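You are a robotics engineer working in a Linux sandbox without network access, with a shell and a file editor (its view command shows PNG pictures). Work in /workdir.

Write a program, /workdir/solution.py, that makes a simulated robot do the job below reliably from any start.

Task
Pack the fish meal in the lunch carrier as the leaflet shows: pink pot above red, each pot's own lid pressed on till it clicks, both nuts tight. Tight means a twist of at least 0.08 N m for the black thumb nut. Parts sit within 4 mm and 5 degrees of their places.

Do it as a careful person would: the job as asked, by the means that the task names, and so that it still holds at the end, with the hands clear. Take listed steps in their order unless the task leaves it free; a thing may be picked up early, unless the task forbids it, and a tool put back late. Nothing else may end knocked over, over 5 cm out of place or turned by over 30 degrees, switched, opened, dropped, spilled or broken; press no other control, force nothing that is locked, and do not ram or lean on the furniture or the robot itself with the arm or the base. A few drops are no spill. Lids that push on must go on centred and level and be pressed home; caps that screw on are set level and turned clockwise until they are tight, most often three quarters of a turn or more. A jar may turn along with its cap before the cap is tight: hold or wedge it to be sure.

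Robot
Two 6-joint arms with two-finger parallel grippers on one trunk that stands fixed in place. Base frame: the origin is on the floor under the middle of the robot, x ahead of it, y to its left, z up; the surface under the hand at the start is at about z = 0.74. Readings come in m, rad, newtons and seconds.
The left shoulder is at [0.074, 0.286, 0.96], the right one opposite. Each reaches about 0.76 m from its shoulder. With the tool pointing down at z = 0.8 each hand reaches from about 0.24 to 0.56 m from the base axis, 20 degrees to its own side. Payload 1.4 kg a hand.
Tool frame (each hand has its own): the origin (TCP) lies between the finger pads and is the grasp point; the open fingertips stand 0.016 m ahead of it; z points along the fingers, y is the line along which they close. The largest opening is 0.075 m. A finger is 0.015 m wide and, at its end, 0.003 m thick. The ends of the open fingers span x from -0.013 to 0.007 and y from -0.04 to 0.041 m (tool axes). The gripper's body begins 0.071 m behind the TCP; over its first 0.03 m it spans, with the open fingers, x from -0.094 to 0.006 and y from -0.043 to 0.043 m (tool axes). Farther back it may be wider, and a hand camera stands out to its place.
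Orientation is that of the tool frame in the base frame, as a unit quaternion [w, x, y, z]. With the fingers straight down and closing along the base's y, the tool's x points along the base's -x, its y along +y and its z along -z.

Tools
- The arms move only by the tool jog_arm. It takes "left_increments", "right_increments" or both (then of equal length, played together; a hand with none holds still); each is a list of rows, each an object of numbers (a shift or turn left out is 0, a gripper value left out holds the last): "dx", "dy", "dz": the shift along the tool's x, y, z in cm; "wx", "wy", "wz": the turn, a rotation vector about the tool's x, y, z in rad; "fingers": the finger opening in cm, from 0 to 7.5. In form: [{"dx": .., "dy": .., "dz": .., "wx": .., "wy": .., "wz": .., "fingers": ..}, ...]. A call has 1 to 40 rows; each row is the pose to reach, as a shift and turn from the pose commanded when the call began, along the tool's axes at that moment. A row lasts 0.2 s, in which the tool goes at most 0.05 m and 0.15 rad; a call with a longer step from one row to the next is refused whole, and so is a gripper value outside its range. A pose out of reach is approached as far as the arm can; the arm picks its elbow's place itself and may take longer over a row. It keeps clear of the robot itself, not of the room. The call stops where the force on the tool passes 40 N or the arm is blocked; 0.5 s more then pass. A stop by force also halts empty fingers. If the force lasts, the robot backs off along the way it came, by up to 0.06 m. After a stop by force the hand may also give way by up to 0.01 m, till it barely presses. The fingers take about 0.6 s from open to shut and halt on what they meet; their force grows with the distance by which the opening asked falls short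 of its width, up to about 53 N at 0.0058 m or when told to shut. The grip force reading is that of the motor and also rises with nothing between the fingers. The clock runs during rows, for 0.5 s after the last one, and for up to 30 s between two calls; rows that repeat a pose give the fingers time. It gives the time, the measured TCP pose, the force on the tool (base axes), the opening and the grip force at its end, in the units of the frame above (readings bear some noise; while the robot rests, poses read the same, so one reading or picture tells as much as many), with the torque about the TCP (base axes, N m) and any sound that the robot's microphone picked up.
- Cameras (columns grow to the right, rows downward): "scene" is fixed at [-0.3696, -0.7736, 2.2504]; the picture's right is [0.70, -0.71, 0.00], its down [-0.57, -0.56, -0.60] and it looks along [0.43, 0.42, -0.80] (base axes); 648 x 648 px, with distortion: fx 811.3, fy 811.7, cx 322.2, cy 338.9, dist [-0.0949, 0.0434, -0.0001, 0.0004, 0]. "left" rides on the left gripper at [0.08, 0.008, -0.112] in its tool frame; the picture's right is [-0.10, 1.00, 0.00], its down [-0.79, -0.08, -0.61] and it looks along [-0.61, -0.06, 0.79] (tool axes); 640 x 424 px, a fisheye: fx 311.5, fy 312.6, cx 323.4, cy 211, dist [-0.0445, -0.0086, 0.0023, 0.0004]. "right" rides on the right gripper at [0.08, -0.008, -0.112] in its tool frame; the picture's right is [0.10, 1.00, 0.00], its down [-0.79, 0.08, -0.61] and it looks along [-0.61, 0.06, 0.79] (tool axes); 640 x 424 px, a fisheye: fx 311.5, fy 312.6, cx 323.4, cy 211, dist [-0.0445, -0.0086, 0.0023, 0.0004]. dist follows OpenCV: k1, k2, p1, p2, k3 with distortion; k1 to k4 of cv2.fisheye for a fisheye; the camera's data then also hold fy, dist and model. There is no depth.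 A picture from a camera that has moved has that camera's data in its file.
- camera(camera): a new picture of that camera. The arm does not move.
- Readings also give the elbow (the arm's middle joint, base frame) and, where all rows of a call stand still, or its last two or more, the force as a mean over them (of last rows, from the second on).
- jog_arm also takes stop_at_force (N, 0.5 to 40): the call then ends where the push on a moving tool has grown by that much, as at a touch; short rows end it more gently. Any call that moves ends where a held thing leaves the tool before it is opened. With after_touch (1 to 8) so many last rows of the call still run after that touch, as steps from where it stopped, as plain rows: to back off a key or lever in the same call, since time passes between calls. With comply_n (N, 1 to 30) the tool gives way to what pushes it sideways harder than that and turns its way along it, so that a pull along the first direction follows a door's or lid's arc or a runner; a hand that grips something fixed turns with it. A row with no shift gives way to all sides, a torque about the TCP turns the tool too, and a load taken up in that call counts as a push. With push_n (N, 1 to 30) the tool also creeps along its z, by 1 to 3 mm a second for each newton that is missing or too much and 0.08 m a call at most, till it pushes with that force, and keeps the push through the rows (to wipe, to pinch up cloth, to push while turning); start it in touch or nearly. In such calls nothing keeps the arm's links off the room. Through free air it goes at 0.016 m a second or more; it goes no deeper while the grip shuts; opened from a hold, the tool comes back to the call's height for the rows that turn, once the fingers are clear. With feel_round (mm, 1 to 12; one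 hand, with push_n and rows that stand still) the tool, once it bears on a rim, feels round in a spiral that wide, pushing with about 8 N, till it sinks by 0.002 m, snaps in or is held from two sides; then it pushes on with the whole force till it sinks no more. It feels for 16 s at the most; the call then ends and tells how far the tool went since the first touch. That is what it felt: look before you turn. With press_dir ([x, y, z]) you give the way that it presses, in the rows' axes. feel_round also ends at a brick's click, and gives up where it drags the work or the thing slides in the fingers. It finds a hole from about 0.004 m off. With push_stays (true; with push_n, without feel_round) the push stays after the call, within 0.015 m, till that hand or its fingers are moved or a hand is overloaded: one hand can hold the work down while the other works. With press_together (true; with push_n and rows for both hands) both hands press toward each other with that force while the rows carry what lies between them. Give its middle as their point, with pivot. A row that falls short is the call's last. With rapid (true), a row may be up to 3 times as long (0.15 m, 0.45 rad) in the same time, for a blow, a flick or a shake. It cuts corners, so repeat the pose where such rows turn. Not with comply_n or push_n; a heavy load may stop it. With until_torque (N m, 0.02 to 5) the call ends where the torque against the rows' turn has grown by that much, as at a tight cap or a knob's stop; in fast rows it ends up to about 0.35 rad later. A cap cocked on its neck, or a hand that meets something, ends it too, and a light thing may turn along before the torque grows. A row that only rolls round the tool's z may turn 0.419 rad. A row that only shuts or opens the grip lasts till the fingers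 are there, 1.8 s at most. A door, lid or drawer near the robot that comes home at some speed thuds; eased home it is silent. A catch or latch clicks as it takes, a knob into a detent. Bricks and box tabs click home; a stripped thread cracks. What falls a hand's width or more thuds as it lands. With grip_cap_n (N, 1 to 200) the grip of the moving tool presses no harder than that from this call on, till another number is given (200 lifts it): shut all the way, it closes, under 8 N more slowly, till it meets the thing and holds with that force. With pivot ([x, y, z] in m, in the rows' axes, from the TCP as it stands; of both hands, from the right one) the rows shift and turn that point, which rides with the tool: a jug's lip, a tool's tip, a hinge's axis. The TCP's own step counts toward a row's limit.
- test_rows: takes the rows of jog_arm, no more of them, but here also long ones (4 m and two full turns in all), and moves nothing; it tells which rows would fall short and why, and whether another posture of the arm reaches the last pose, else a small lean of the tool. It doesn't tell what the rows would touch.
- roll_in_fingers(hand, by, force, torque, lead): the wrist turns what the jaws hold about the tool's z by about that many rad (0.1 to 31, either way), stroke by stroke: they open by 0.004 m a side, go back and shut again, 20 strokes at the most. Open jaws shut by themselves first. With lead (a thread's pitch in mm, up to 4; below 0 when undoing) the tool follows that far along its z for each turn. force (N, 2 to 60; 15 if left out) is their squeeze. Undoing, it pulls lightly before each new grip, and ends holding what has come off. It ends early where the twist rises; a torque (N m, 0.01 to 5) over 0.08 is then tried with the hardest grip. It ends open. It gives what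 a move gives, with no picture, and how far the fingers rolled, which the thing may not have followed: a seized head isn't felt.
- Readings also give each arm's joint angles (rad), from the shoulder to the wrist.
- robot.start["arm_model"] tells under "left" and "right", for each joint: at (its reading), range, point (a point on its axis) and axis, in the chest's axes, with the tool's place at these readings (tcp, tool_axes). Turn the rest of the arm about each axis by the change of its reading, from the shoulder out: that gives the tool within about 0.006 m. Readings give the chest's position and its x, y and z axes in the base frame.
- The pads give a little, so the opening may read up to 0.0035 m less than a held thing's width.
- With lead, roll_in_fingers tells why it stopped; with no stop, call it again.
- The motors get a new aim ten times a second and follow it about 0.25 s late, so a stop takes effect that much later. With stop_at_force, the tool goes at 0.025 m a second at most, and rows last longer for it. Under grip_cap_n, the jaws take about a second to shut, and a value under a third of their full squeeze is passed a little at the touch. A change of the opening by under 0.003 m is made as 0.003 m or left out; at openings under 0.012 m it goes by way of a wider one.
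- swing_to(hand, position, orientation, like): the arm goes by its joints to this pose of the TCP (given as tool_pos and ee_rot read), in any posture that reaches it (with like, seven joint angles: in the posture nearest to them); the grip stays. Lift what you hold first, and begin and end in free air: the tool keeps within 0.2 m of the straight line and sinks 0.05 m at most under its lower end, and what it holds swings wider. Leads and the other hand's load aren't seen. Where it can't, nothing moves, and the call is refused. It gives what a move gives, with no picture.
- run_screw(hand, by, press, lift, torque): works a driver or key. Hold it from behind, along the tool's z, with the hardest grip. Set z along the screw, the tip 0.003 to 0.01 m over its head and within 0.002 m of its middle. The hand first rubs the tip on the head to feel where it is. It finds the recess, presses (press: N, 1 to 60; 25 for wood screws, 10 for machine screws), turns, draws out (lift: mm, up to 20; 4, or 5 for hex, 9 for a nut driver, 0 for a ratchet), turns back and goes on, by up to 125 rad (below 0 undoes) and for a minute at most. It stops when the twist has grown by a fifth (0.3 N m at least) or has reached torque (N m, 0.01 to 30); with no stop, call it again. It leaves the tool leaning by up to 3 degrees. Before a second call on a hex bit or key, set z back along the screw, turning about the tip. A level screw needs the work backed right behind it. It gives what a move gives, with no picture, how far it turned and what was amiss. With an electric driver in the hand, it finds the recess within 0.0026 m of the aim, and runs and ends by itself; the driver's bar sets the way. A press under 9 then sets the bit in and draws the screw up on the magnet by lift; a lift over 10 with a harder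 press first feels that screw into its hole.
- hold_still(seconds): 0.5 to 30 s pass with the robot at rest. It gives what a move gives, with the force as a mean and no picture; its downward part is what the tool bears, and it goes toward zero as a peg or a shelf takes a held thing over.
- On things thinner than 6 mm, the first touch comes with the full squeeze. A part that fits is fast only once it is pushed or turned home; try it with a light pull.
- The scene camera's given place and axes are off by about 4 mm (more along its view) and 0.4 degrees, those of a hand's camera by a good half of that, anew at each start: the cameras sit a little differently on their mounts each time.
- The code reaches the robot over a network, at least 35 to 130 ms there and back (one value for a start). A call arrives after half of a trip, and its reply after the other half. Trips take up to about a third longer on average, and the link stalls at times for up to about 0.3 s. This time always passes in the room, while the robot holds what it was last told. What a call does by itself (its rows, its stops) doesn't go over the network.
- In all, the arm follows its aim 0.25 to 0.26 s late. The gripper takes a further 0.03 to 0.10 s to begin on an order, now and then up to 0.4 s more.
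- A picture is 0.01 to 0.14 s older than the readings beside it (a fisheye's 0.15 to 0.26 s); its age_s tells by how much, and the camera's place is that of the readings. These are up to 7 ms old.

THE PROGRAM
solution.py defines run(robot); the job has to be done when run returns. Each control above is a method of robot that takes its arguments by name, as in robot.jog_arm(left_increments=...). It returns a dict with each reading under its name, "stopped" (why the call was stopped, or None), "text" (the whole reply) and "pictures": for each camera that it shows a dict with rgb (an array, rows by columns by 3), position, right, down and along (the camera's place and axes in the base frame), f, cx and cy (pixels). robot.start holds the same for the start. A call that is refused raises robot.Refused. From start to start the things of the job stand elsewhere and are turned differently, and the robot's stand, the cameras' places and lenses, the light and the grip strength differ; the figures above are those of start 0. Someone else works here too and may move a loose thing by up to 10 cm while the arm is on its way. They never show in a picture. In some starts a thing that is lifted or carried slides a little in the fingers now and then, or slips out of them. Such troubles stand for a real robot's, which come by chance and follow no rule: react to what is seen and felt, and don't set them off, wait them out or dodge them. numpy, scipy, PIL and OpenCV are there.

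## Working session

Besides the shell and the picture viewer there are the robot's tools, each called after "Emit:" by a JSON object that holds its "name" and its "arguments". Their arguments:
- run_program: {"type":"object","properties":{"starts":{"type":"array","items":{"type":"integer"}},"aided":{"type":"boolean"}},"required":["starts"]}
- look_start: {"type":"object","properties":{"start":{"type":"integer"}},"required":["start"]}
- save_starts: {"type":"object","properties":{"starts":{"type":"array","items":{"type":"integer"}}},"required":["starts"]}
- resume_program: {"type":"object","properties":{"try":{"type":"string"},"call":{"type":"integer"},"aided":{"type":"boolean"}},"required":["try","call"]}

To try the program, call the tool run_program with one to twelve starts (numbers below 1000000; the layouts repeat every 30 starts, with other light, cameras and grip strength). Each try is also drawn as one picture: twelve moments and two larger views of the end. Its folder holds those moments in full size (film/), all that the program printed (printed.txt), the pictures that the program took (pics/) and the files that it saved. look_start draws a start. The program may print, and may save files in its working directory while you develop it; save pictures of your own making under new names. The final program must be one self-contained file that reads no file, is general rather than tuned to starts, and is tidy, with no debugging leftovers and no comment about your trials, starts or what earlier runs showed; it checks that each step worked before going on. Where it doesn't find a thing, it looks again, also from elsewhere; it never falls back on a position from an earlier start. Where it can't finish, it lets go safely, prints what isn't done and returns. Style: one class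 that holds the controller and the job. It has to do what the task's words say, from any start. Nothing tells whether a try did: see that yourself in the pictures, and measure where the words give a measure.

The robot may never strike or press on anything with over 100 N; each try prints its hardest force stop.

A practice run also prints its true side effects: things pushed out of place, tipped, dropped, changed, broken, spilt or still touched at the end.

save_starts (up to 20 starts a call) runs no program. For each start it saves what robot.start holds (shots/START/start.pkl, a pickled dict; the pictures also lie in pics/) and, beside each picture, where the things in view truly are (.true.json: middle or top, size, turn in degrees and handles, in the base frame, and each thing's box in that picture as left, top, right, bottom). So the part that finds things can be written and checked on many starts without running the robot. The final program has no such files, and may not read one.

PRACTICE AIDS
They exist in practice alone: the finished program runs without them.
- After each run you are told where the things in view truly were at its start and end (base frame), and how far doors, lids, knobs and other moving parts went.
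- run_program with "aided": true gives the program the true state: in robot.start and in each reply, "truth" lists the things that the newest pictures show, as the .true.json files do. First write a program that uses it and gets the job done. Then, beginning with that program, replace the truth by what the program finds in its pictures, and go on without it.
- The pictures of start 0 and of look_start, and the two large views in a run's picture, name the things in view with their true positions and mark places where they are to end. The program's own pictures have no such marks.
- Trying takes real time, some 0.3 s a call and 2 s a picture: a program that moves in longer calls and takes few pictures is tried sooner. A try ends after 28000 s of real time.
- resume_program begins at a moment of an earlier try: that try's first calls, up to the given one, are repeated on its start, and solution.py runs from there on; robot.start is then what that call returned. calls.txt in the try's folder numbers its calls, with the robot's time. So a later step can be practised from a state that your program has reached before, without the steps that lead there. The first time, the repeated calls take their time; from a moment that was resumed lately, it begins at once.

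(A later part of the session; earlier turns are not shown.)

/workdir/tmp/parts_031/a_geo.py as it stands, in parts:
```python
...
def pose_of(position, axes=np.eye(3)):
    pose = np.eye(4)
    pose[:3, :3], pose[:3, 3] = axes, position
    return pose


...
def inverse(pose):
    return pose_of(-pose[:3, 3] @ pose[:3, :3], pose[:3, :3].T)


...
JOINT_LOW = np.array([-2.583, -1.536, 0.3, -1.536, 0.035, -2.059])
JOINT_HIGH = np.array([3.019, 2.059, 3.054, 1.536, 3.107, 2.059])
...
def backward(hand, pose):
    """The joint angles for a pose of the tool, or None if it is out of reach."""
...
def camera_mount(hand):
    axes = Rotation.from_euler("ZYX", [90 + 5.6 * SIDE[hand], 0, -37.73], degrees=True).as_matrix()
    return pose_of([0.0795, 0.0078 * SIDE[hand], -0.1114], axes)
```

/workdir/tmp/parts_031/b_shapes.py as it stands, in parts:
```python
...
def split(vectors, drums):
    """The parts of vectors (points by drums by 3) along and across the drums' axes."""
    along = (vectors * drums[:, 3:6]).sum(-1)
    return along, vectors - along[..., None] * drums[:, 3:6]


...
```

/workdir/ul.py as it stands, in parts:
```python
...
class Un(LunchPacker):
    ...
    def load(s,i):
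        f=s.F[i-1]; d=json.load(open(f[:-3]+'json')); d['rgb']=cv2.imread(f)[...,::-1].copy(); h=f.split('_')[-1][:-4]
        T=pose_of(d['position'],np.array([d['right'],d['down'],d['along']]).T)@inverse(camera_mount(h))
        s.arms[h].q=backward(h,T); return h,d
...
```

```bash
cd /workdir; cat t75.py t63.py t62.py; cat runs/031_start92/calls.txt | wc -l; ls runs/031_start92; ls runs/031_start92/pics | tail -5
```

```text
"""whole pictures of an unlogged run, small: run i j k ..."""
import sys,glob
from rp import *
run=sys.argv[1]
F=sorted(glob.glob(f'runs/{run}/pics/*.png'),key=lambda f:int(f.split('/')[-1].split('_')[0]))[3:]
ims=[]
for i in map(int,sys.argv[2:]):
    im=cv2.imread(F[i-1])[20:340,120:520].copy(); cv2.putText(im,str(i),(3,14),0,.5,(0,255,255)); ims.append(im)
show(*[row(ims[i:i+4]) for i in range(0,len(ims),4)])
"""tool pose readings at the pictures of an unlogged run"""
import sys,glob,json
from rp import *
run,a,b=sys.argv[1],int(sys.argv[2]),int(sys.argv[3])
F=sorted(glob.glob(f'runs/{run}/pics/*.png'),key=lambda f:int(f.split('/')[-1].split('_')[0]))[3:]
for i in range(a,b+1):
    f=F[i-1]; d=json.load(open(f[:-3]+'json')); hand=f.split('_')[-1][:-4]
    T=pose_of(d['position'],np.array([d['right'],d['down'],d['along']]).T)@inverse(camera_mount(hand))
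    print(i,hand,(T[:3,3]*1000).round(1),'pad',(apply(T,PAD)*1000).round(1),'z',T[:3,2].round(2),'y',T[:3,1].round(2), 'along',np.round(d['along'],2))
import sys
for run in sys.argv[1:]:
    n=0; out=[]
    for l in [l.split() for l in open(f'runs/{run}/calls.txt')]:
        if l[-1]=='camera': n+=1
        if l[-1] in('swing_to','test_rows'): out.append('%s%s(p%d)'%(l[-1][0],l[0],n))
    print(run,' '.join(out),'end',l[0],n)
680
calls.txt
film
film.png
pics
printed.txt
solution.py
716_right.png
717_left.json
717_left.png
721_right.json
721_right.png
```

```bash
cd /workdir; python3 t75.py 031_start92 88 91 92 93 95 99 101 103 105 113 115 161; python3 t63.py 031_start92 86 116; python3 t62.py 031_start92; cp tmp/v.png tmp/v92.png
```

```text
86 right [ 599.3 -302.4  788.8] pad [ 603.8 -302.   773.4] z [ 0.34  0.03 -0.94] y [-0.06  1.    0.01] along [ 0.84  0.11 -0.53]
87 right [ 372.9 -460.1  798.2] pad [ 377.3 -462.1  782.9] z [ 0.33 -0.15 -0.93] y [0.45 0.89 0.01] along [ 0.79 -0.32 -0.52]
88 right [ 374.4 -462.7  807.2] pad [ 379.1 -464.9  792. ] z [ 0.34 -0.16 -0.93] y [0.45 0.89 0.01] along [ 0.8  -0.33 -0.5 ]
89 right [ 748.8 -263.9  831.6] pad [ 760.8 -263.6  821. ] z [ 0.79  0.02 -0.61] y [-0.04  1.   -0.02] along [ 1.    0.1  -0.01]
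90 right [ 751.  -259.1  798.9] pad [ 762.9 -258.8  788.2] z [ 0.78  0.02 -0.62] y [-0.04  1.   -0.02] along [ 0.99  0.1  -0.02]
91 right [ 752.5 -256.6  776.8] pad [ 764.5 -256.2  766.2] z [ 0.79  0.03 -0.61] y [-0.05  1.   -0.02] along [ 0.99  0.11 -0.  ]
92 right [ 739.3 -255.8  769.8] pad [ 750.4 -255.5  758.3] z [ 0.74  0.03 -0.67] y [-0.06  1.   -0.02] along [ 0.99  0.11 -0.08]
93 right [341.    9.8 868.4] pad [348.6  17.3 856.5] z [ 0.5  0.5 -0.7] y [-0.72  0.69 -0.02] along [ 0.65  0.75 -0.12]
94 left [275.2 261.5 982. ] pad [276.9 260.2 966.1] z [ 0.17 -0.1  -0.98] y [ 0.27  0.96 -0.05] along [ 0.69 -0.29 -0.66]
95 right [342.5   7.9 834.8] pad [350.6  15.8 823.4] z [ 0.54  0.52 -0.66] y [-0.71  0.7  -0.02] along [ 0.66  0.75 -0.07]
96 left [275.2 261.4 982. ] pad [276.9 260.2 966.2] z [ 0.17 -0.1  -0.98] y [ 0.27  0.96 -0.05] along [ 0.69 -0.29 -0.66]
97 right [341.7   6.9 829.5] pad [349.8  14.9 818.2] z [ 0.54  0.53 -0.66] y [-0.71  0.7  -0.02] along [ 0.66  0.75 -0.06]
98 left [275.2 261.4 982. ] pad [276.9 260.1 966.2] z [ 0.17 -0.1  -0.98] y [ 0.27  0.96 -0.05] along [ 0.69 -0.29 -0.66]
99 right [341.2   5.8 827.3] pad [348.9  13.9 815.9] z [ 0.51  0.54 -0.67] y [-0.71  0.7   0.01] along [ 0.65  0.75 -0.08]
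100 left [275.2 261.4 982.1] pad [276.9 260.1 966.3] z [ 0.17 -0.1  -0.98] y [ 0.27  0.96 -0.05] along [ 0.69 -0.29 -0.66]
101 right [343.7   5.2 827.7] pad [351.5  13.3 816.2] z [ 0.52  0.54 -0.67] y [-0.71  0.7   0.01] along [ 0.65  0.75 -0.07]
102 left [275.2 261.4 982.1] pad [276.9 260.1 966.3] z [ 0.17 -0.1  -0.98] y [ 0.27  0.96 -0.05] along [ 0.69 -0.29 -0.66]
103 right [344.5   7.9 823. ] pad [352.7  16.4 812.1] z [ 0.54  0.56 -0.63] y [-0.72  0.7   0.01] along [ 0.65  0.76 -0.03]
104 left [275.2 261.4 982.1] pad [276.9 260.1 966.3] z [ 0.17 -0.1  -0.98] y [ 0.27  0.96 -0.05] along [ 0.69 -0.29 -0.66]
105 right [338.5   3.7 831.3] pad [346.6  11.7 820. ] z [ 0.53  0.53 -0.66] y [-0.71  0.7  -0.01] along [ 0.66  0.75 -0.06]
106 left [275.1 261.4 982.1] pad [276.8 260.1 966.3] z [ 0.17 -0.1  -0.98] y [ 0.27  0.96 -0.05] along [ 0.69 -0.29 -0.66]
107 right [342.3   7.2 834.9] pad [350.4  15.3 823.7] z [ 0.54  0.54 -0.65] y [-0.72  0.7  -0.02] along [ 0.65  0.76 -0.05]
108 left [275.1 261.4 982.1] pad [276.8 260.1 966.3] z [ 0.17 -0.1  -0.98] y [ 0.27  0.96 -0.05] along [ 0.69 -0.29 -0.66]
109 right [342.2   6.4 829.6] pad [350.4  14.5 818.4] z [ 0.54  0.54 -0.65] y [-0.72  0.7  -0.02] along [ 0.65  0.76 -0.06]
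110 left [275.1 261.4 982.1] pad [276.8 260.1 966.3] z [ 0.17 -0.1  -0.98] y [ 0.27  0.96 -0.05] along [ 0.69 -0.29 -0.66]
111 right [342.8   5.3 826. ] pad [350.6  13.4 814.6] z [ 0.52  0.53 -0.67] y [-0.71  0.7   0.01] along [ 0.66  0.75 -0.07]
112 left [275.1 261.4 982.1] pad [276.8 260.1 966.3] z [ 0.17 -0.1  -0.98] y [ 0.27  0.96 -0.05] along [ 0.69 -0.29 -0.66]
113 right [345.3   7.9 822.9] pad [353.4  16.2 811.8] z [ 0.53  0.55 -0.64] y [-0.71  0.7   0.  ] along [ 0.66  0.75 -0.04]
114 left [275.1 261.4 982.1] pad [276.8 260.1 966.2] z [ 0.17 -0.1  -0.98] y [ 0.27  0.96 -0.05] along [ 0.69 -0.29 -0.66]
115 right [338.7   2.7 830.8] pad [347.   11.  819.8] z [ 0.54  0.54 -0.64] y [-0.72  0.7  -0.01] along [ 0.65  0.76 -0.04]
116 left [275.1 261.4 982.1] pad [276.8 260.1 966.2] z [ 0.17 -0.1  -0.98] y [ 0.27  0.96 -0.05] along [ 0.69 -0.29 -0.66]
031_start92 s1(p0) s2(p0) t45(p16) t46(p16) t92(p22) s116(p26) t142(p34) t237(p54) t331(p76) t332(p76) t372(p82) t373(p82) t374(p82) t375(p82) t411(p88) s672(p162) s676(p163) s677(p163) end 680 163
```

View /workdir/tmp/v92.png

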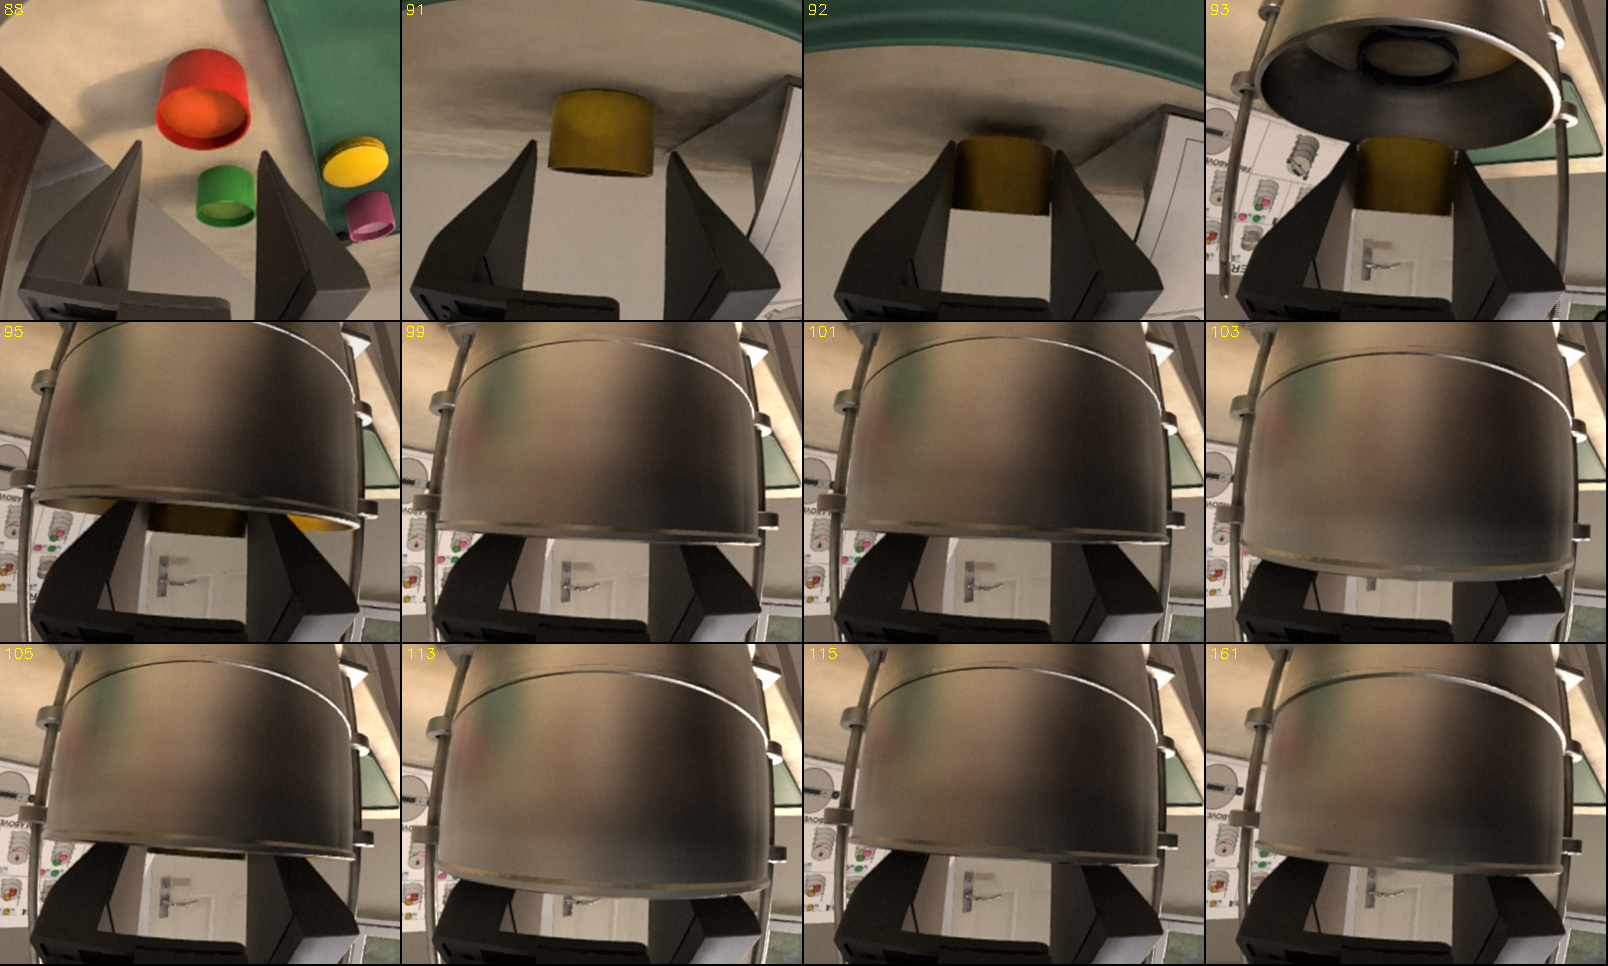

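```bash
cd /workdir; for r in runs/025_* runs/026_* runs/030_* runs/031_*; do echo $r $(stat -c %y $r/solution.py | cut -c12-19) $(ls -tr $r/pics | head -1 | xargs -I{} stat -c %y $r/pics/{} | cut -c12-19) $(stat -c %y $r/calls.txt | cut -c12-19) $(wc -l < $r/calls.txt); done; nproc; cat mock.py | head -80; cat t60.py | head -40
```

```text
runs/025_start32 21:45:21 00:00:00 00:00:00 1921
runs/025_start39 21:44:33 00:00:00 00:00:00 1972
runs/025_start40 21:44:31 00:00:00 00:00:00 1685
runs/025_start42 21:43:41 00:00:00 00:00:00 1739
runs/025_start44 21:43:41 00:00:00 00:00:00 1637
runs/025_start45 21:43:39 00:00:00 00:00:00 388
runs/025_start48 21:45:14 00:00:00 00:00:00 1921
runs/025_start49 21:43:35 00:00:00 00:00:00 1743
runs/025_start61 21:44:24 00:00:00 00:00:00 1731
runs/025_start65 21:44:31 00:00:00 00:00:00 1846
runs/026_start20 23:00:47 00:00:00 00:00:00 1637
runs/026_start21 22:59:53 00:00:00 00:00:00 1604
runs/026_start22 22:59:53 00:00:00 00:00:00 1962
runs/026_start23 23:01:29 00:00:00 00:00:00 1728
runs/026_start24 23:00:44 00:00:00 00:00:00 1891
runs/026_start25 23:00:45 00:00:00 00:00:00 1672
runs/026_start26 22:59:51 00:00:00 00:00:00 1745
runs/026_start27 22:59:53 00:00:00 00:00:00 1746
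runs/026_start28 23:00:45 00:00:00 00:00:00 1626
runs/026_start29 23:01:26 00:00:00 00:00:00 1839
runs/030_start70 01:52:21 00:00:00 00:00:00 1720
runs/030_start71 01:52:20 00:00:00 00:00:00 904
runs/030_start72 01:52:20 00:00:00 00:00:00 2475
runs/030_start73 01:53:57 00:00:00 00:00:00 1791
runs/030_start74 01:53:58 00:00:00 00:00:00 3601
runs/030_start75 01:53:13 00:00:00 00:00:00 3229
runs/030_start76 01:52:22 00:00:00 00:00:00 1608
runs/030_start77 01:53:09 00:00:00 00:00:00 1925
runs/030_start78 01:53:13 00:00:00 00:00:00 1745
runs/030_start83 01:53:09 00:00:00 00:00:00 1748
runs/031_start90 04:25:52 00:00:00 00:00:00 1644
runs/031_start91 04:26:42 00:00:00 00:00:00 1741
runs/031_start92 04:26:47 00:00:00 00:00:00 680
runs/031_start93 04:25:55 00:00:00 00:00:00 1741
runs/031_start94 04:27:33 00:00:00 00:00:00 1821
runs/031_start95 04:25:55 00:00:00 00:00:00 1798
runs/031_start96 04:26:46 00:00:00 00:00:00 1815
runs/031_start97 04:26:45 00:00:00 00:00:00 1793
runs/031_start98 04:25:54 00:00:00 00:00:00 1858
runs/031_start99 04:27:35 00:00:00 00:00:00 1812
2
"""kinematic mock: checks planner and flow on the true layouts (dev)"""
import sys,time,pickle,vis
from dv import *
import packer as P
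class Robot:
    class Refused(Exception): pass
    def __init__(s,start):
        s.start=pickle.load(open(f'shots/{start}/start.pkl','rb')); s.cmd={h:pose_of(s.start[h+'_tool_pos'],Rotation.from_quat(np.roll(s.start[h+'_ee_rot'],-1)).as_matrix()) for h in SIDE}; s.w={h:.075 for h in SIDE}; s.t=0; s.n=0; s.path=[]
    def rep(s,text=''):
        r={'stopped':None,'text':text}; s.n+=1
        for h in SIDE: r[h+'_tool_pos']=s.cmd[h][:3,3]; r[h+'_ee_rot']=np.roll(Rotation.from_matrix(s.cmd[h][:3,:3]).as_quat(),1); r[h+'_gripper_width']=s.w[h]
        return r
    def swing_to(s,hand,position,orientation): s.cmd[hand]=pose_of(position,Rotation.from_quat(np.roll(orientation,-1)).as_matrix()); return s.rep()
    def test_rows(s,**k):
        assert len(list(k.values())[0])<=40; return {'text':'every row is in reach'}
    def jog_arm(s,grip_cap_n=None,**k):
        (key,rows),=k.items(); h=key.split('_')[0]; assert 0<len(rows)<=40; o=last=s.cmd[h]
        for r in rows:
            p=o@pose_of([r[a]/100 for a in('dx','dy','dz')],Rotation.from_rotvec([r[a] for a in('wx','wy','wz')]).as_matrix())
            assert np.linalg.norm(p[:3,3]-last[:3,3])<.05 and np.linalg.norm(rotvec(p@inverse(last)))<.15,'long row'
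            last=p; s.path.append((h,p))
            if 'fingers' in r: s.w[h]=max(r['fingers']/100,s.expect)
        s.cmd[h]=last; s.t+=.2*len(rows)+.6; return s.rep('snap' if s.snap else '')
    expect=0; snap=False
P.JOINT_STIFFNESS[:]=1e9
class M(LunchPacker):
    def explore(s,attempt):
        for h in SIDE: s.survey(s.use(h),0)
        s.things=[from_truth(t) for t in vis.truth(s.st) if known(t)]
        y=[t for t in s.things if t.kind=='frame'][0].pose[1,3]
        s.trays=TR.get(s.st) or [np.float32([[.24,y+k*.16],[.58,y+k*.16],[.58,y+k*.45],[.24,y+k*.45]]) for k in(1,-1)]
        return True
    def shoot(s,arm): return None
    def look(s,arm,target=None):
        s.looks+=1
        if arm.held: arm.held.pose=s.tool(arm)@arm.grasp
        if s.stack: s.restack()
        s.snaps.append((arm.hand,s.tool(arm),arm.width,pickle.dumps([(t.kind,t.pose) for t in s.things]),arm.held and arm.held.kind,target and target.kind,len(s.stack)))
        return 1
    def set_fingers(s,arm,o,squeeze=200):
        s.robot.expect=0
        if o==0 and s.tgt: s.robot.expect=HANDLING[s.tgt.kind].width
        super().set_fingers(arm,o,squeeze)
    def pick(s,arm,thing,grip):
        s.tgt=thing; super().pick(arm,thing,grip); s.tgt=None
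    def press_lid(s,a,lid):
        s.robot.snap=True; r=super().press_lid(a,lid); s.robot.snap=False; return r
    def tighten_nut(s,a,nut):
        s.tgt=nut
        try: super().tighten_nut(a,nut)
        except RuntimeError as e:
            if 'tight' not in str(e): raise
        s.move(s.active,shift(z=.035)@s.active.aim); s.tgt=None; return True
    def plan_strokes(s,nut):
        r=super().plan_strokes(nut); a=s.arms[r[0]]; D=drums_of([t for t in s.things if t is not nut]); PP=[turning_grip(nut,h,r[1]) for h in r[2]]
        print('  strokes',np.round(nut.pose[:2,3],2),r[0],round(r[1]/DEG),np.round(r[2][[0,-1]]/DEG),'room %.0f slack %.2f'%(1e3*min(clearance(p,hand_points(.033),D) for p in PP),min(slack(a,shift(z=.03)@p) for p in PP))); return r
    def on_rod(s,arm,seat):
        LunchPacker.on_rod(s,arm,seat); return True
    def insert(s,arm,seat):
        super().insert(arm,seat); s.move(arm,s.over(arm,seat,0))
    def let_go(s,arm):
        if arm.held.kind=='frame' or not s.inserting: s.move(arm,shift(z=.008)@arm.aim)
        return super().let_go(arm)
    inserting=True; tgt=None; looks=0
    def set_down(s,arm,seat):
        s.inserting=False; super().set_down(arm,seat); s.inserting=True
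    def plan(s,arm,thing,seats,obs):
        t0=time.time(); p=super().plan(arm,thing,seats,obs); how=HANDLING[thing.kind]
        if p:
            D=np.r_[drums_of([t for t in obs if t is not thing]),rims_of(s.trays)]; g=seat_pose(p.seat)@p.grip; hd=lambda T:np.arctan2(-T[0,1],T[1,1])/DEG
            msg='cost %.1f pitch %3.0f hd %4.0f -> %4.0f  room %.0f %.0f slack %.2f %.2f'%(p.cost,np.arcsin(p.pose[2,0])/-DEG,hd(p.pose),hd(g),clearance(p.pose,hand_points(how.opening),D)*1e3,clearance(g,hand_points(how.parting),D)*1e3,slack(arm,p.pose),slack(arm,g))
        else: msg='none'
        if VERB or thing.kind=='nut' and (not p or p.cost>3): print('  %-11s %5s'%(thing.name,arm.hand),np.round(thing.pose[:2,3],2),'' if seats[0].base or thing.kind=='frame' else 'FETCH',msg,'%.1fs'%(time.time()-t0))
        return p
    def travel(s,arm,goal):
        n=len(s.robot.path); super().travel(arm,goal); pts=hand_points(arm.width)
        if arm.held: pts=np.r_[pts,apply(arm.grasp,foot_points(arm.held))]
        D=drums_of([t for t in s.things if t is not arm.held]); c=[clearance(p,pts,D) for h,p in s.robot.path[n:]]; sl=min(slack(arm,p) for h,p in s.robot.path[n:]); o=min(np.linalg.norm(p[:3,3]-s.robot.cmd[s.other(arm).hand][:3,3]) for h,p in s.robot.path[n:])
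        if min(c)<.005 and s.things or sl<.05 or o<.18: print('   travel',arm.hand,arm.held and arm.held.name,'room %.0f at %d/%d slack %.2f other %.2f'%(min(c)*1e3,np.argmin(c),len(c),sl,o),np.round(goal[:3,3],2))
try: TR=pickle.load(open('tmp/trays.pkl','rb'))
import ast,re,collections
src=open('packer.py').read(); tree=ast.parse(src)
names=[]
for n in ast.walk(tree):
    if isinstance(n,(ast.FunctionDef,ast.ClassDef)): names.append(n.name)
for n in tree.body:
    if isinstance(n,ast.Assign): names+=[x.id for t in n.targets for x in ast.walk(t) if isinstance(x,ast.Name)]
    if isinstance(n,(ast.Import,ast.ImportFrom)): names+=[a.asname or a.name for a in n.names]
used=collections.Counter([n.id for n in ast.walk(tree) if isinstance(n,ast.Name) and isinstance(n.ctx,ast.Load)]+[n.attr for n in ast.walk(tree) if isinstance(n,ast.Attribute) and isinstance(n.ctx,ast.Load)])
print('unused',[n for n in names if not used[n]])
kw={k.arg for n in ast.walk(tree) if isinstance(n,ast.Call) and getattr(n.func,'id','')=='SimpleNamespace' for k in n.keywords}|{n.attr for n in ast.walk(tree) if isinstance(n,ast.Attribute) and isinstance(n.ctx,ast.Store)}
attrs={n.attr for n in ast.walk(tree) if isinstance(n,ast.Attribute) and isinstance(n.ctx,ast.Load)}
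print('unread fields',kw-attrs)
for f in ast.walk(tree):
    if isinstance(f,ast.FunctionDef):
        st={n.id for n in ast.walk(f) if isinstance(n,ast.Name) and isinstance(n.ctx,ast.Store)}|{a.arg for a in f.args.args}
        ld={n.id for n in ast.walk(f) if isinstance(n,ast.Name) and isinstance(n.ctx,ast.Load)}
        if st-ld-{'_','self'}: print(f.name,st-ld)
print('long',[i+1 for i,l in enumerate(src.split('\n')) if len(l)>120], 'longest funcs',sorted([(f.end_lineno-f.lineno,f.name) for f in ast.walk(tree) if isinstance(f,ast.FunctionDef)])[-6:])
```

```bash
cd /workdir; cat t64.py; python3 t64.py runs/031_start9[0-9] 2>/dev/null | head -40; grep -n "def slack" -A14 parts/a_geo.py; grep -n "def new_thing" -A10 parts/*.py; grep -n "def rims_of" -A16 parts/*.py
```

```text
"""for each planned part of unlogged runs: the hand's pitch at the pick and the number of looks until the next plan"""
import sys,glob,json
from rp import *
for run in sorted(sum([glob.glob(f'runs/{r}_start*') for r in sys.argv[1:]],[])):
    F=sorted(glob.glob(f'{run}/pics/*.png'),key=lambda f:int(f.split('/')[-1].split('_')[0]))[3:]
    P=[]
    for f in F:
        d=json.load(open(f[:-3]+'json')); hand=f.split('_')[-1][:-4]
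        P.append((hand,pose_of(d['position'],np.array([d['right'],d['down'],d['along']]).T)@inverse(camera_mount(hand))))
    n=0; marks=[]
    for l in [l.split() for l in open(f'{run}/calls.txt')]:
        if l[-1]=='camera': n+=1
        if l[-1]=='test_rows' and n not in marks: marks.append(n)
    marks.append(n); out=[]
    for a,b in zip(marks,marks[1:]):
        if b-a<6: continue
        h,T=P[a+2]
        pitch=np.degrees(np.arcsin(T[2,0]*-1))
        # looks with the same pitch & over the carrier
        k=0
        for hh,U in P[a+4:b]:
            if hh==h:
                if abs(np.degrees(np.arcsin(-U[2,0]))-pitch)>9 or U[2,3]>.999: break
                k+=1
        out.append('%s%+d:%d'%(h[0],round(pitch),(b-a-4)//2))
    print(run[5:],' '.join(out))
155:def slack(arm, pose):
156-    """How far the joints stay from their stops at a pose; below 0 if it is out of reach."""
157-    q = angles_for(arm, pose)
158-    return -1.0 if q is None else min((q - JOINT_LOW).min(), (JOINT_HIGH - q).min())
159-
160-
161-def camera_mount(hand):
162-    axes = Rotation.from_euler("ZYX", [90 + 5.6 * SIDE[hand], 0, -37.73], degrees=True).as_matrix()
163-    return pose_of([0.0795, 0.0078 * SIDE[hand], -0.1114], axes)
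164-
parts/b_shapes.py:55:def new_thing(kind, pose, colour=None):
parts/b_shapes.py-56-    """A part on the table, equal to no other. Its goal is the seat that it was last carried to; it gets a seat
parts/b_shapes.py-57-    once it is packed, and counts as lost when it isn't where it was."""
parts/b_shapes.py-58-    return SimpleNamespace(identity=object(), kind=kind, shape=SHAPES[kind], pose=pose, colour=colour,
parts/b_shapes.py-59-                           name=name_of(kind, colour), goal=None, seat=None, lost=False, moved=False, home=pose,
parts/b_shapes.py-60-                           tried=[])
parts/b_shapes.py-61-
parts/b_shapes.py-62-
parts/b_shapes.py-63-def drums_of(things):
parts/b_shapes.py-64-    """The cylinders of these things in the base frame."""
parts/b_shapes.py-65-    rows = [np.c_[apply(t.pose, t.shape.drums[:, :3]), t.shape.drums[:, 3:6] @ t.pose[:3, :3].T,
parts/d_find.py:202:def rims_of(trays):
parts/d_find.py-203-    """The trays' rims as lying cylinders."""
parts/d_find.py-204-    rows = [np.empty((0, 10))]
parts/d_find.py-205-    for tray in trays:
parts/d_find.py-206-        corners = tray + 0.025 * (tray.mean(0) - tray)
parts/d_find.py-207-        for start, run in zip(corners, np.roll(corners, -1, 0) - corners):
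parts/d_find.py-208-            length = np.linalg.norm(run)
parts/d_find.py-209-            rows.append([[*start, TRAY + 0.003, *run / length, 0, length, 0.004, 0, False]])
parts/d_find.py-210-    return np.concatenate(rows)
parts/d_find.py-211-
parts/d_find.py-212-
parts/d_find.py-213-def camera_pose(arm, q):
parts/d_find.py-214-    return placed(arm, q) @ screw(arm.fix[9:]) @ arm.mount
parts/d_find.py-215-
parts/d_find.py-216-
parts/d_find.py-217-def calibrate(arms, views, things, pairs, tolerances):
parts/d_find.py-218-    """Settles each arm's errors (joint angles, foot, camera mount) so that all its views agree."""
```

```bash
cd /workdir; python3 t64.py 025 026 030 031; sed -n 80,200p mock.py
```

```text
025_start32 r+26:1 l+21:7 l+21:9 r+23:1 r+22:1 r+51:9 r-3:7 r+9:9 r+19:15 l+20:9 r+6:2 r+34:6 r+1:7 r+11:8 r+28:8 l+12:9 r-4:3 r-3:6 r+16:19 r+32:17
025_start39 r+25:1 l+19:9 l+19:8 r+32:6 r+2:6 r+8:8 r+27:8 l+19:8 r+32:6 r+8:7 r+21:1 r+8:8 r+20:7 l+12:7 r-4:16 r-10:1 r+32:9 r+26:24 r+32:25
025_start40 l+27:1 l+22:6 l+22:6 r+31:7 r+19:1 r+1:9 r-2:3 r+7:8 r+19:7 l+23:7 r+31:6 r+7:6 r+7:7 r+25:18 l+17:6 r-5:6 r+19:17 r+25:19
025_start42 l+30:1 l+22:7 l+22:7 r+35:9 r-1:6 r+11:10 r+28:10 l+25:6 r+35:6 r+5:6 r+11:10 r+29:10 l+16:7 r-3:6 r-13:1 r-13:18 r+17:24
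025_start44 r+25:1 l+23:8 l+23:6 r+31:6 r+7:6 r+7:7 r+31:8 l+22:6 r+31:6 r+7:6 r+15:7 r+19:9 l+15:6 r-7:7 r+25:24 r+19:21
025_start45 r+29:1 l+23:9 l+22:4 l+23:9 r+5:2
025_start48 r+23:1 l+22:9 l+21:6 r+30:6 r+6:6 r+6:9 r+27:7 l+22:9 r+30:15 r+18:1 r+6:7 r+16:7 r+18:3 r+18:7 l+14:6 r-6:9 r-6:1 r+30:21 r+31:23
025_start49 l+27:1 l+24:7 l+24:9 r+36:8 r+24:1 r+0:8 r+12:8 r+27:7 l+6:2 l+23:6 r+36:7 r+11:7 r+12:8 r+24:9 l+16:6 r-2:9 r+23:18 r+18:20
025_start61 l+29:1 l+21:9 l+21:6 r+35:6 r+23:1 r-2:7 r+11:8 r+22:7 l+23:7 r+35:8 r+3:6 r+10:8 r+29:8 l+17:8 r-4:9 r+11:1 r+23:22 r+17:20
025_start65 l+29:1 l+23:9 l+22:9 r+34:7 r+4:6 r+16:9 r+27:8 l+4:2 l+24:9 r+34:6 r+4:7 r+11:7 r+28:7 l+17:6 r-13:9 r-13:1 r-15:1 r+16:18 r+17:37
026_start20 r+23:1 l+23:9 l+23:7 r+30:6 r+0:6 r+12:7 r+25:9 l+24:6 r+30:7 r+6:6 r+13:7 r+24:7 l+17:6 r-17:8 r+21:21 r+19:24
026_start21 l+24:1 l+19:6 l+19:7 r+36:6 r+0:7 r+16:8 r+26:7 l+19:6 r+34:6 r+3:6 r+12:7 r+24:12 l+13:6 r-2:6 r-8:19 r+22:15
026_start22 r+28:1 l+23:8 l+24:9 r+2:3 r+35:6 r-1:7 r+11:7 r+28:9 l+22:9 r+35:7 r+5:8 r+11:7 r+29:7 l+15:6 r-4:7 r-13:1 r+27:19 r+17:35 r+17:19
026_start23 r+28:1 l+22:9 l+22:6 r+37:6 r+0:6 r+13:8 r+22:7 l+22:8 r+37:6 r+6:6 r+13:7 r+31:8 l+15:7 r-2:7 r-11:17 r+19:19 r+43:21
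026_start24 l+29:1 l+25:9 l+25:6 r+34:7 r-3:8 r+10:7 r+28:7 l+25:9 r+34:6 r+22:1 r+4:6 r+9:9 r+28:7 l+18:6 r-5:28 r+22:21 r+46:24
026_start25 r+26:1 l+23:9 l+22:7 r+33:7 r+3:6 r+9:8 r+27:7 l+24:6 r+33:7 r+3:6 r+15:7 r+27:7 l+16:6 r-5:9 r-9:1 r+15:18 r+21:23
026_start26 r+24:1 l+22:6 l+22:7 r+32:7 r+7:6 r+1:7 r+24:7 l+23:9 r+31:6 r+7:7 r+6:8 r+19:8 l+17:6 r-8:9 r-3:9 r+18:18 r+25:31
026_start27 r+26:1 l+22:9 l+22:6 r+32:6 r+20:1 r+2:9 r+8:8 r+21:7 l+23:6 r+32:7 r+20:1 r+2:6 r+8:8 r+26:7 l+15:9 r-3:17 r+20:20 r+34:18
026_start28 r+31:1 l+22:7 l+21:6 r+39:6 r+1:8 r+15:10 r+23:7 l+23:9 r+39:6 r+9:6 r+13:10 r+26:7 l+16:6 r-3:9 r+19:18 r+20:20
026_start29 r+25:1 l+21:7 l+22:6 r+33:8 r+8:7 r+9:7 r+25:7 l+20:9 r+33:6 r+8:7 r+10:8 r+26:7 l+13:6 r-3:9 r+2:1 r+29:22 r+26:39
030_start70 l+28:1 l+23:8 l+22:6 r+31:6 r+19:1 r+1:7 r+7:7 r+26:7 l+5:2 l+23:9 r+31:6 r+7:4 r+7:6 r+7:7 r+19:10 l+18:6 r-5:6 r+19:20 r+25:24
030_start71 r+21:1 l+21:9 l+21:6 r+34:7 r-2:7 r+4:7 r+22:8 r+16:10 r+34:10 r-4:7 r-5:7 r-5:7
030_start72 l+31:3 l+31:1 l+22:6 l+22:6 r+35:6 r+5:6 r+11:7 r+28:9 l+25:6 r+35:6 r+4:8 r+11:16 r+29:8 l+16:6 r-3:36 r-4:16 r-13:1 r-1:1 r+23:25 r+23:46 r+23:21
030_start73 r+26:1 l+21:9 l+21:8 r+34:6 r-4:6 r+10:7 r+26:7 l+20:7 r+35:9 r+1:6 r+24:1 r+10:8 r+29:7 l+14:6 r-2:9 r+18:1 r+8:1 r+21:20 r+16:25
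030_start74 r+25:1 l+23:6 l+23:7 r+5:2 r+31:6 r+7:6 r+7:10 r+19:7 l+22:6 r+31:7 r+7:6 r+7:10 r+25:7 l+15:6 r-7:6 r+37:35 r+19:43 r+19:46 r+19:38 r+22:47 r+20:42 r+14:42 r+22:34
030_start75 r+29:1 l+23:9 l+23:6 r+54:7 r-2:6 r+13:7 r+29:7 l+22:9 r+37:6 r+7:7 r+11:9 r+31:9 l+14:7 r-2:8 r+17:7 r+19:42 r+12:1 r+19:37 r+18:50 r+18:39 r+16:46
030_start76 l+26:1 l+22:6 l+22:9 r+32:6 r+2:6 r+8:7 r+28:7 l+22:6 r+32:6 r+8:6 r+13:10 r+20:7 l+4:2 l+16:6 r-6:9 r+22:21 r+40:19
030_start77 r+27:1 l+22:8 l+21:7 r+33:6 r+22:1 r+3:7 r+9:10 r+29:14 l+20:7 r+33:9 r+21:1 r+9:7 r+8:12 r+27:8 l+6:2 l+12:6 r-7:9 r-7:11 r+22:18 r+33:24
030_start78 r+23:1 l+23:9 l+21:9 r+30:6 r+5:8 r+12:7 r+20:7 l+22:4 l+22:6 r+30:6 r+18:1 r+6:6 r+15:8 r+18:8 l+14:6 r-6:8 r-6:1 r+30:21 r+30:20
030_start83 r+28:1 l+21:9 l+22:6 r+37:6 r+0:8 r+12:7 r+22:10 l+22:9 r+37:6 r+7:8 r+13:7 r+31:9 l+15:6 r-2:6 r+1:1 r+19:22 r+19:21
031_start90 l+25:1 l+20:6 l+20:6 r+34:6 r+4:6 r+10:7 r+22:7 l+20:8 r+34:6 r+3:6 r+16:9 r+28:12 l+13:7 r-4:6 r+22:26 r+22:20
031_start91 l+29:1 l+21:6 l+21:6 r+35:6 r+23:1 r-1:6 r+10:7 r+29:8 l+23:6 r+35:7 r+4:6 r+10:7 r+23:7 l+17:6 r-4:7 r+11:1 r+22:24 r+23:20
031_start92 r+26:1 l+21:4 l+21:8 l+21:9 r+22:1 r+22:1 r+52:35
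031_start93 r+40:1 l+25:9 l+25:8 r+35:6 r-4:6 r+11:7 r+28:8 l+26:9 r+35:6 r+23:1 r+5:6 r+10:8 r+29:7 l+19:6 r-4:9 r+17:23 r+23:27
031_start94 r+26:1 l+24:8 l+24:8 r+31:6 r+20:1 r+2:6 r+8:10 r+27:8 l+24:6 r+32:6 r+26:1 r+2:8 r+7:7 r+26:19 l+16:6 r-7:7 r+14:20 r+20:24
031_start95 l+29:1 l+23:6 l+22:4 l+22:9 r+34:6 r+4:6 r+10:7 r+27:8 l+24:7 r+34:6 r+4:6 r+11:7 r+28:7 l+3:3 l+18:6 r-13:6 r-13:1 r-4:1 r-15:1 r+23:19 r+22:27
031_start96 r+24:1 l+23:8 l+23:7 r+32:6 r+38:1 r+1:6 r+8:7 r+26:15 l+23:9 r+38:6 r+5:2 r+7:7 r+15:7 r+19:8 l+16:6 r-5:9 r+20:22 r+26:27
031_start97 r+26:1 l+24:6 l+24:8 r+51:9 r+20:1 r+3:6 r+8:7 r+22:21 l+24:9 r+33:6 r+8:9 r+8:7 r+27:7 l+18:6 r-5:6 r+34:19 r+21:23
031_start98 r+26:1 l+24:9 l+24:9 r+4:2 r+32:7 r+20:1 r+2:6 r+8:7 r+26:8 l+24:9 r+32:6 r+26:1 r+8:9 r+8:7 r+26:7 l+17:6 r-6:9 r+27:19 r+33:37
031_start99 r+25:1 l+19:6 l+19:6 r+31:6 r+1:6 r+7:12 r+27:7 l+18:7 r+32:6 r+7:6 r+26:1 r+15:7 r+26:8 l+11:6 r-4:17 r-10:1 r+26:19 r+32:24
try: TR=pickle.load(open('tmp/trays.pkl','rb'))
except: TR={}
VERB=len(sys.argv)==2
if __name__=='__main__':
  for st in map(int,sys.argv[1:]):
    t0=time.time(); r=Robot(st); m=M(r); m.st=st; m.snaps=[]; print('start',st); m.work(); print('  calls',r.n,'sim',round(r.t),'looks',m.looks,'cpu',round(time.time()-t0))
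    if VERB: pickle.dump(m.snaps,open('tmp/snaps.pkl','wb'))
```

```bash
cd /workdir; cat > t80.py <<'E'
"""tool readings round steep picks"""
import sys,glob,json
from rp import *
for run in sys.argv[1:]:
    F=sorted(glob.glob(f'runs/{run}/pics/*.png'),key=lambda f:int(f.split('/')[-1].split('_')[0]))[3:]
    k=0
    for i,f in enumerate(F[16:],17):
        d=json.load(open(f[:-3]+'json')); hand=f.split('_')[-1][:-4]
        T=pose_of(d['position'],np.array([d['right'],d['down'],d['along']]).T)@inverse(camera_mount(hand))
        p=np.degrees(np.arcsin(-T[2,0]))
        if p>42 and T[2,3]<.86 and T[0,3]>.5:
            q=backward(hand,T)
            print(run,i,f.split('/')[-1],(T[:3,3]*1000).round(1),round(p,1),None if q is None else q.round(3))
print(JOINT_LOW,JOINT_HIGH)
E
python3 t80.py 031_start92 031_start97 030_start75 025_start32; sed -n 405,440p runs/031_start92/calls.txt; sed -n 95,160p parts/a_geo.py
```

```text
031_start92 89 454_right.png [ 748.8 -263.9  831.6] 52.0 [ 0.06  1.32  0.55  0.37  1.6  -0.01]
031_start92 90 458_right.png [ 751.  -259.1  798.9] 51.4 [ 0.07  1.41  0.48  0.36  1.6  -0.  ]
031_start92 91 471_right.png [ 752.5 -256.6  776.8] 52.2 [ 0.07  1.43  0.53  0.27  1.6  -0.  ]
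031_start92 92 474_right.png [ 739.3 -255.8  769.8] 47.7 [ 0.07  1.45  0.47  0.39  1.6  -0.01]
031_start92 163 721_right.png [ 745.3 -256.8  778.8] 52.1 [ 0.07  1.36  0.68  0.2   1.6  -0.01]
031_start97 59 306_right.png [ 723.2 -304.2  825.7] 50.9 [0.08 1.29 0.58 0.49 2.04 0.45]
031_start97 60 309_right.png [ 726.  -308.   797.4] 51.2 [0.08 1.34 0.6  0.41 2.04 0.44]
031_start97 61 320_right.png [ 725.  -307.5  770.5] 50.9 [0.08 1.38 0.62 0.35 2.04 0.44]
031_start97 62 323_right.png [ 724.9 -308.9  789.8] 50.9 [0.07 1.35 0.61 0.4  2.04 0.44]
030_start75 61 306_right.png [ 724.8 -226.1  837.7] 48.6 [0.15 1.25 0.61 0.46 1.81 0.25]
030_start75 62 317_right.png [ 738.1 -235.6  851. ] 55.2 [ 0.03  1.23  0.67  0.33  1.2  -0.32]
030_start75 63 322_right.png [ 733.4 -236.8  808.8] 54.2 [ 0.02  1.26  0.75  0.23  1.2  -0.32]
030_start75 64 328_right.png [ 730.3 -237.2  784.1] 54.0 [ 0.02  1.29  0.79  0.17  1.2  -0.32]
030_start75 65 331_right.png [ 726.4 -236.4  790. ] 52.8 [ 0.02  1.28  0.79  0.21  1.2  -0.32]
025_start32 75 408_right.png [ 748.7 -259.1  821.9] 51.2 [ 0.07  1.36  0.49  0.4   1.59 -0.  ]
025_start32 76 411_right.png [ 750.5 -258.4  798.9] 51.7 [ 0.07  1.39  0.53  0.33  1.59 -0.  ]
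025_start32 77 433_right.png [ 749.5 -258.5  825. ] 51.2 [ 0.07  1.37  0.44  0.43  1.59 -0.  ]
025_start32 78 440_right.png [ 751.6 -258.1  803.4] 51.7 [ 0.07  1.4   0.49  0.35  1.59 -0.  ]
025_start32 79 447_right.png [ 751.3 -259.3  776.2] 51.5 [ 0.06  1.44  0.5   0.3   1.59 -0.01]
025_start32 80 450_right.png [ 749.3 -258.4  789.3] 50.6 [ 0.07  1.43  0.47  0.36  1.59 -0.01]
[-2.58 -1.54  0.3  -1.54  0.04 -2.06] [3.02 2.06 3.05 1.54 3.11 2.06]
405 473.3 s jog_arm
406 474.1 s jog_arm
407 475.0 s jog_arm
408 475.8 s jog_arm
409 476.6 s jog_arm
410 476.8 s camera
411 477.2 s test_rows
412 481.9 s jog_arm
413 483.2 s jog_arm
414 484.3 s jog_arm
415 484.4 s camera
416 485.5 s jog_arm
417 486.6 s jog_arm
418 487.4 s jog_arm
419 487.5 s camera
420 488.5 s jog_arm
421 489.5 s jog_arm
422 490.4 s jog_arm
423 491.2 s jog_arm
424 492.1 s jog_arm
425 493.0 s jog_arm
426 493.9 s jog_arm
427 494.7 s jog_arm
428 495.5 s jog_arm
429 496.4 s jog_arm
430 497.2 s jog_arm
431 497.4 s camera
432 499.7 s jog_arm
433 501.1 s jog_arm
434 501.3 s camera
435 506.0 s jog_arm
436 508.2 s jog_arm
437 508.3 s camera
438 508.5 s camera
439 510.0 s jog_arm
440 510.8 s jog_arm

# ---------------------------------------------------------------- the arms

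JOINT_LOW = np.array([-2.583, -1.536, 0.3, -1.536, 0.035, -2.059])
JOINT_HIGH = np.array([3.019, 2.059, 3.054, 1.536, 3.107, 2.059])
JOINT_STIFFNESS = np.array([80.0, 80.0, 80.0, 15.0, 10.0, 10.0])
JOINT_ERROR = np.array([0.5, 0.4, 0.5, 3.0, 2.5, 3.0]) * DEG
JOINT_PLAY = np.array([0.1, 0.1, 0.12, 0.17, 0.14, 0.12]) * DEG
UPPER_ARM, FOREARM, WRIST = 0.264, (0.245, 0.06), 0.074


def shoulder(hand):
    return np.array([0.06, 0.3 * SIDE[hand], 0.96])


def forward(hand, q):
    """The tool's pose at these joint angles, and the twist of each joint."""
    s = SIDE[hand]
    links = ((shoulder(hand), 2, -s, q[0]), ((0.02, 0, 0), 1, 1, q[1]),
             ((0, 0, UPPER_ARM), 1, 1, q[2] - np.pi / 2), ((FOREARM[0], 0, FOREARM[1]), 1, 1, q[3]),
             ((WRIST, 0, 0), 2, s, q[4] - np.pi / 2), ((0, 0, 0), 0, -s, q[5]))
    pose, twists = np.eye(4), np.empty((6, 6))
    for i, (offset, axis, sign, angle) in enumerate(links):
        pose = pose @ pose_of(offset) @ turn(axis, sign * angle)
        twists[3:, i] = sign * pose[:3, axis]
        twists[:3, i] = skew(pose[:3, 3]) @ twists[3:, i]
    return pose @ shift(0.1663, 0, -0.044) @ turn(1, np.pi / 2), twists


def backward(hand, pose):
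    """The joint angles for a pose of the tool, or None if it is out of reach."""
    s = SIDE[hand]
    wrist = apply(pose, (-0.044, 0, -0.1663)) - shoulder(hand)
    azimuth = np.arctan2(wrist[1], wrist[0])
    rest = turn(2, -azimuth) @ pose @ turn(1, -np.pi / 2)
    yaw = np.arcsin(np.clip(rest[1, 0], -1, 1))
    pitch = wrap(np.arctan2(-rest[2, 0], rest[0, 0]) - np.pi / 2) + np.pi / 2
    rest = turn(2, -yaw) @ turn(1, -pitch) @ rest
    out, up = np.hypot(*wrist[:2]) - 0.02 - WRIST * np.cos(pitch), wrist[2] + WRIST * np.sin(pitch)
    forearm = np.hypot(*FOREARM)
    cosine = (out ** 2 + up ** 2 - UPPER_ARM ** 2 - forearm ** 2) / (2 * UPPER_ARM * forearm)
    if abs(cosine) > 1:
        return None
    bend = np.arccos(cosine)
    lift = np.arctan2(out, up) - np.arctan2(forearm * np.sin(bend), UPPER_ARM + forearm * cosine)
    elbow = bend + np.arctan2(FOREARM[1], FOREARM[0])
    return np.array([-s * azimuth, lift, elbow, pitch - lift - elbow + np.pi / 2,
                     np.pi / 2 + s * yaw, -s * np.arctan2(rest[2, 1], rest[1, 1])])


def placed(arm, q):
    """Where the tool truly is at these joint readings."""
    return shift(*arm.fix[6:9]) @ forward(arm.hand, q + arm.fix[:6])[0]


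def angles_for(arm, pose):
    q = backward(arm.hand, shift(*-arm.fix[6:9]) @ pose)
    return None if q is None else q - arm.fix[:6]


def slack(arm, pose):
    """How far the joints stay from their stops at a pose; below 0 if it is out of reach."""
    q = angles_for(arm, pose)
    return -1.0 if q is None else min((q - JOINT_LOW).min(), (JOINT_HIGH - q).min())
```

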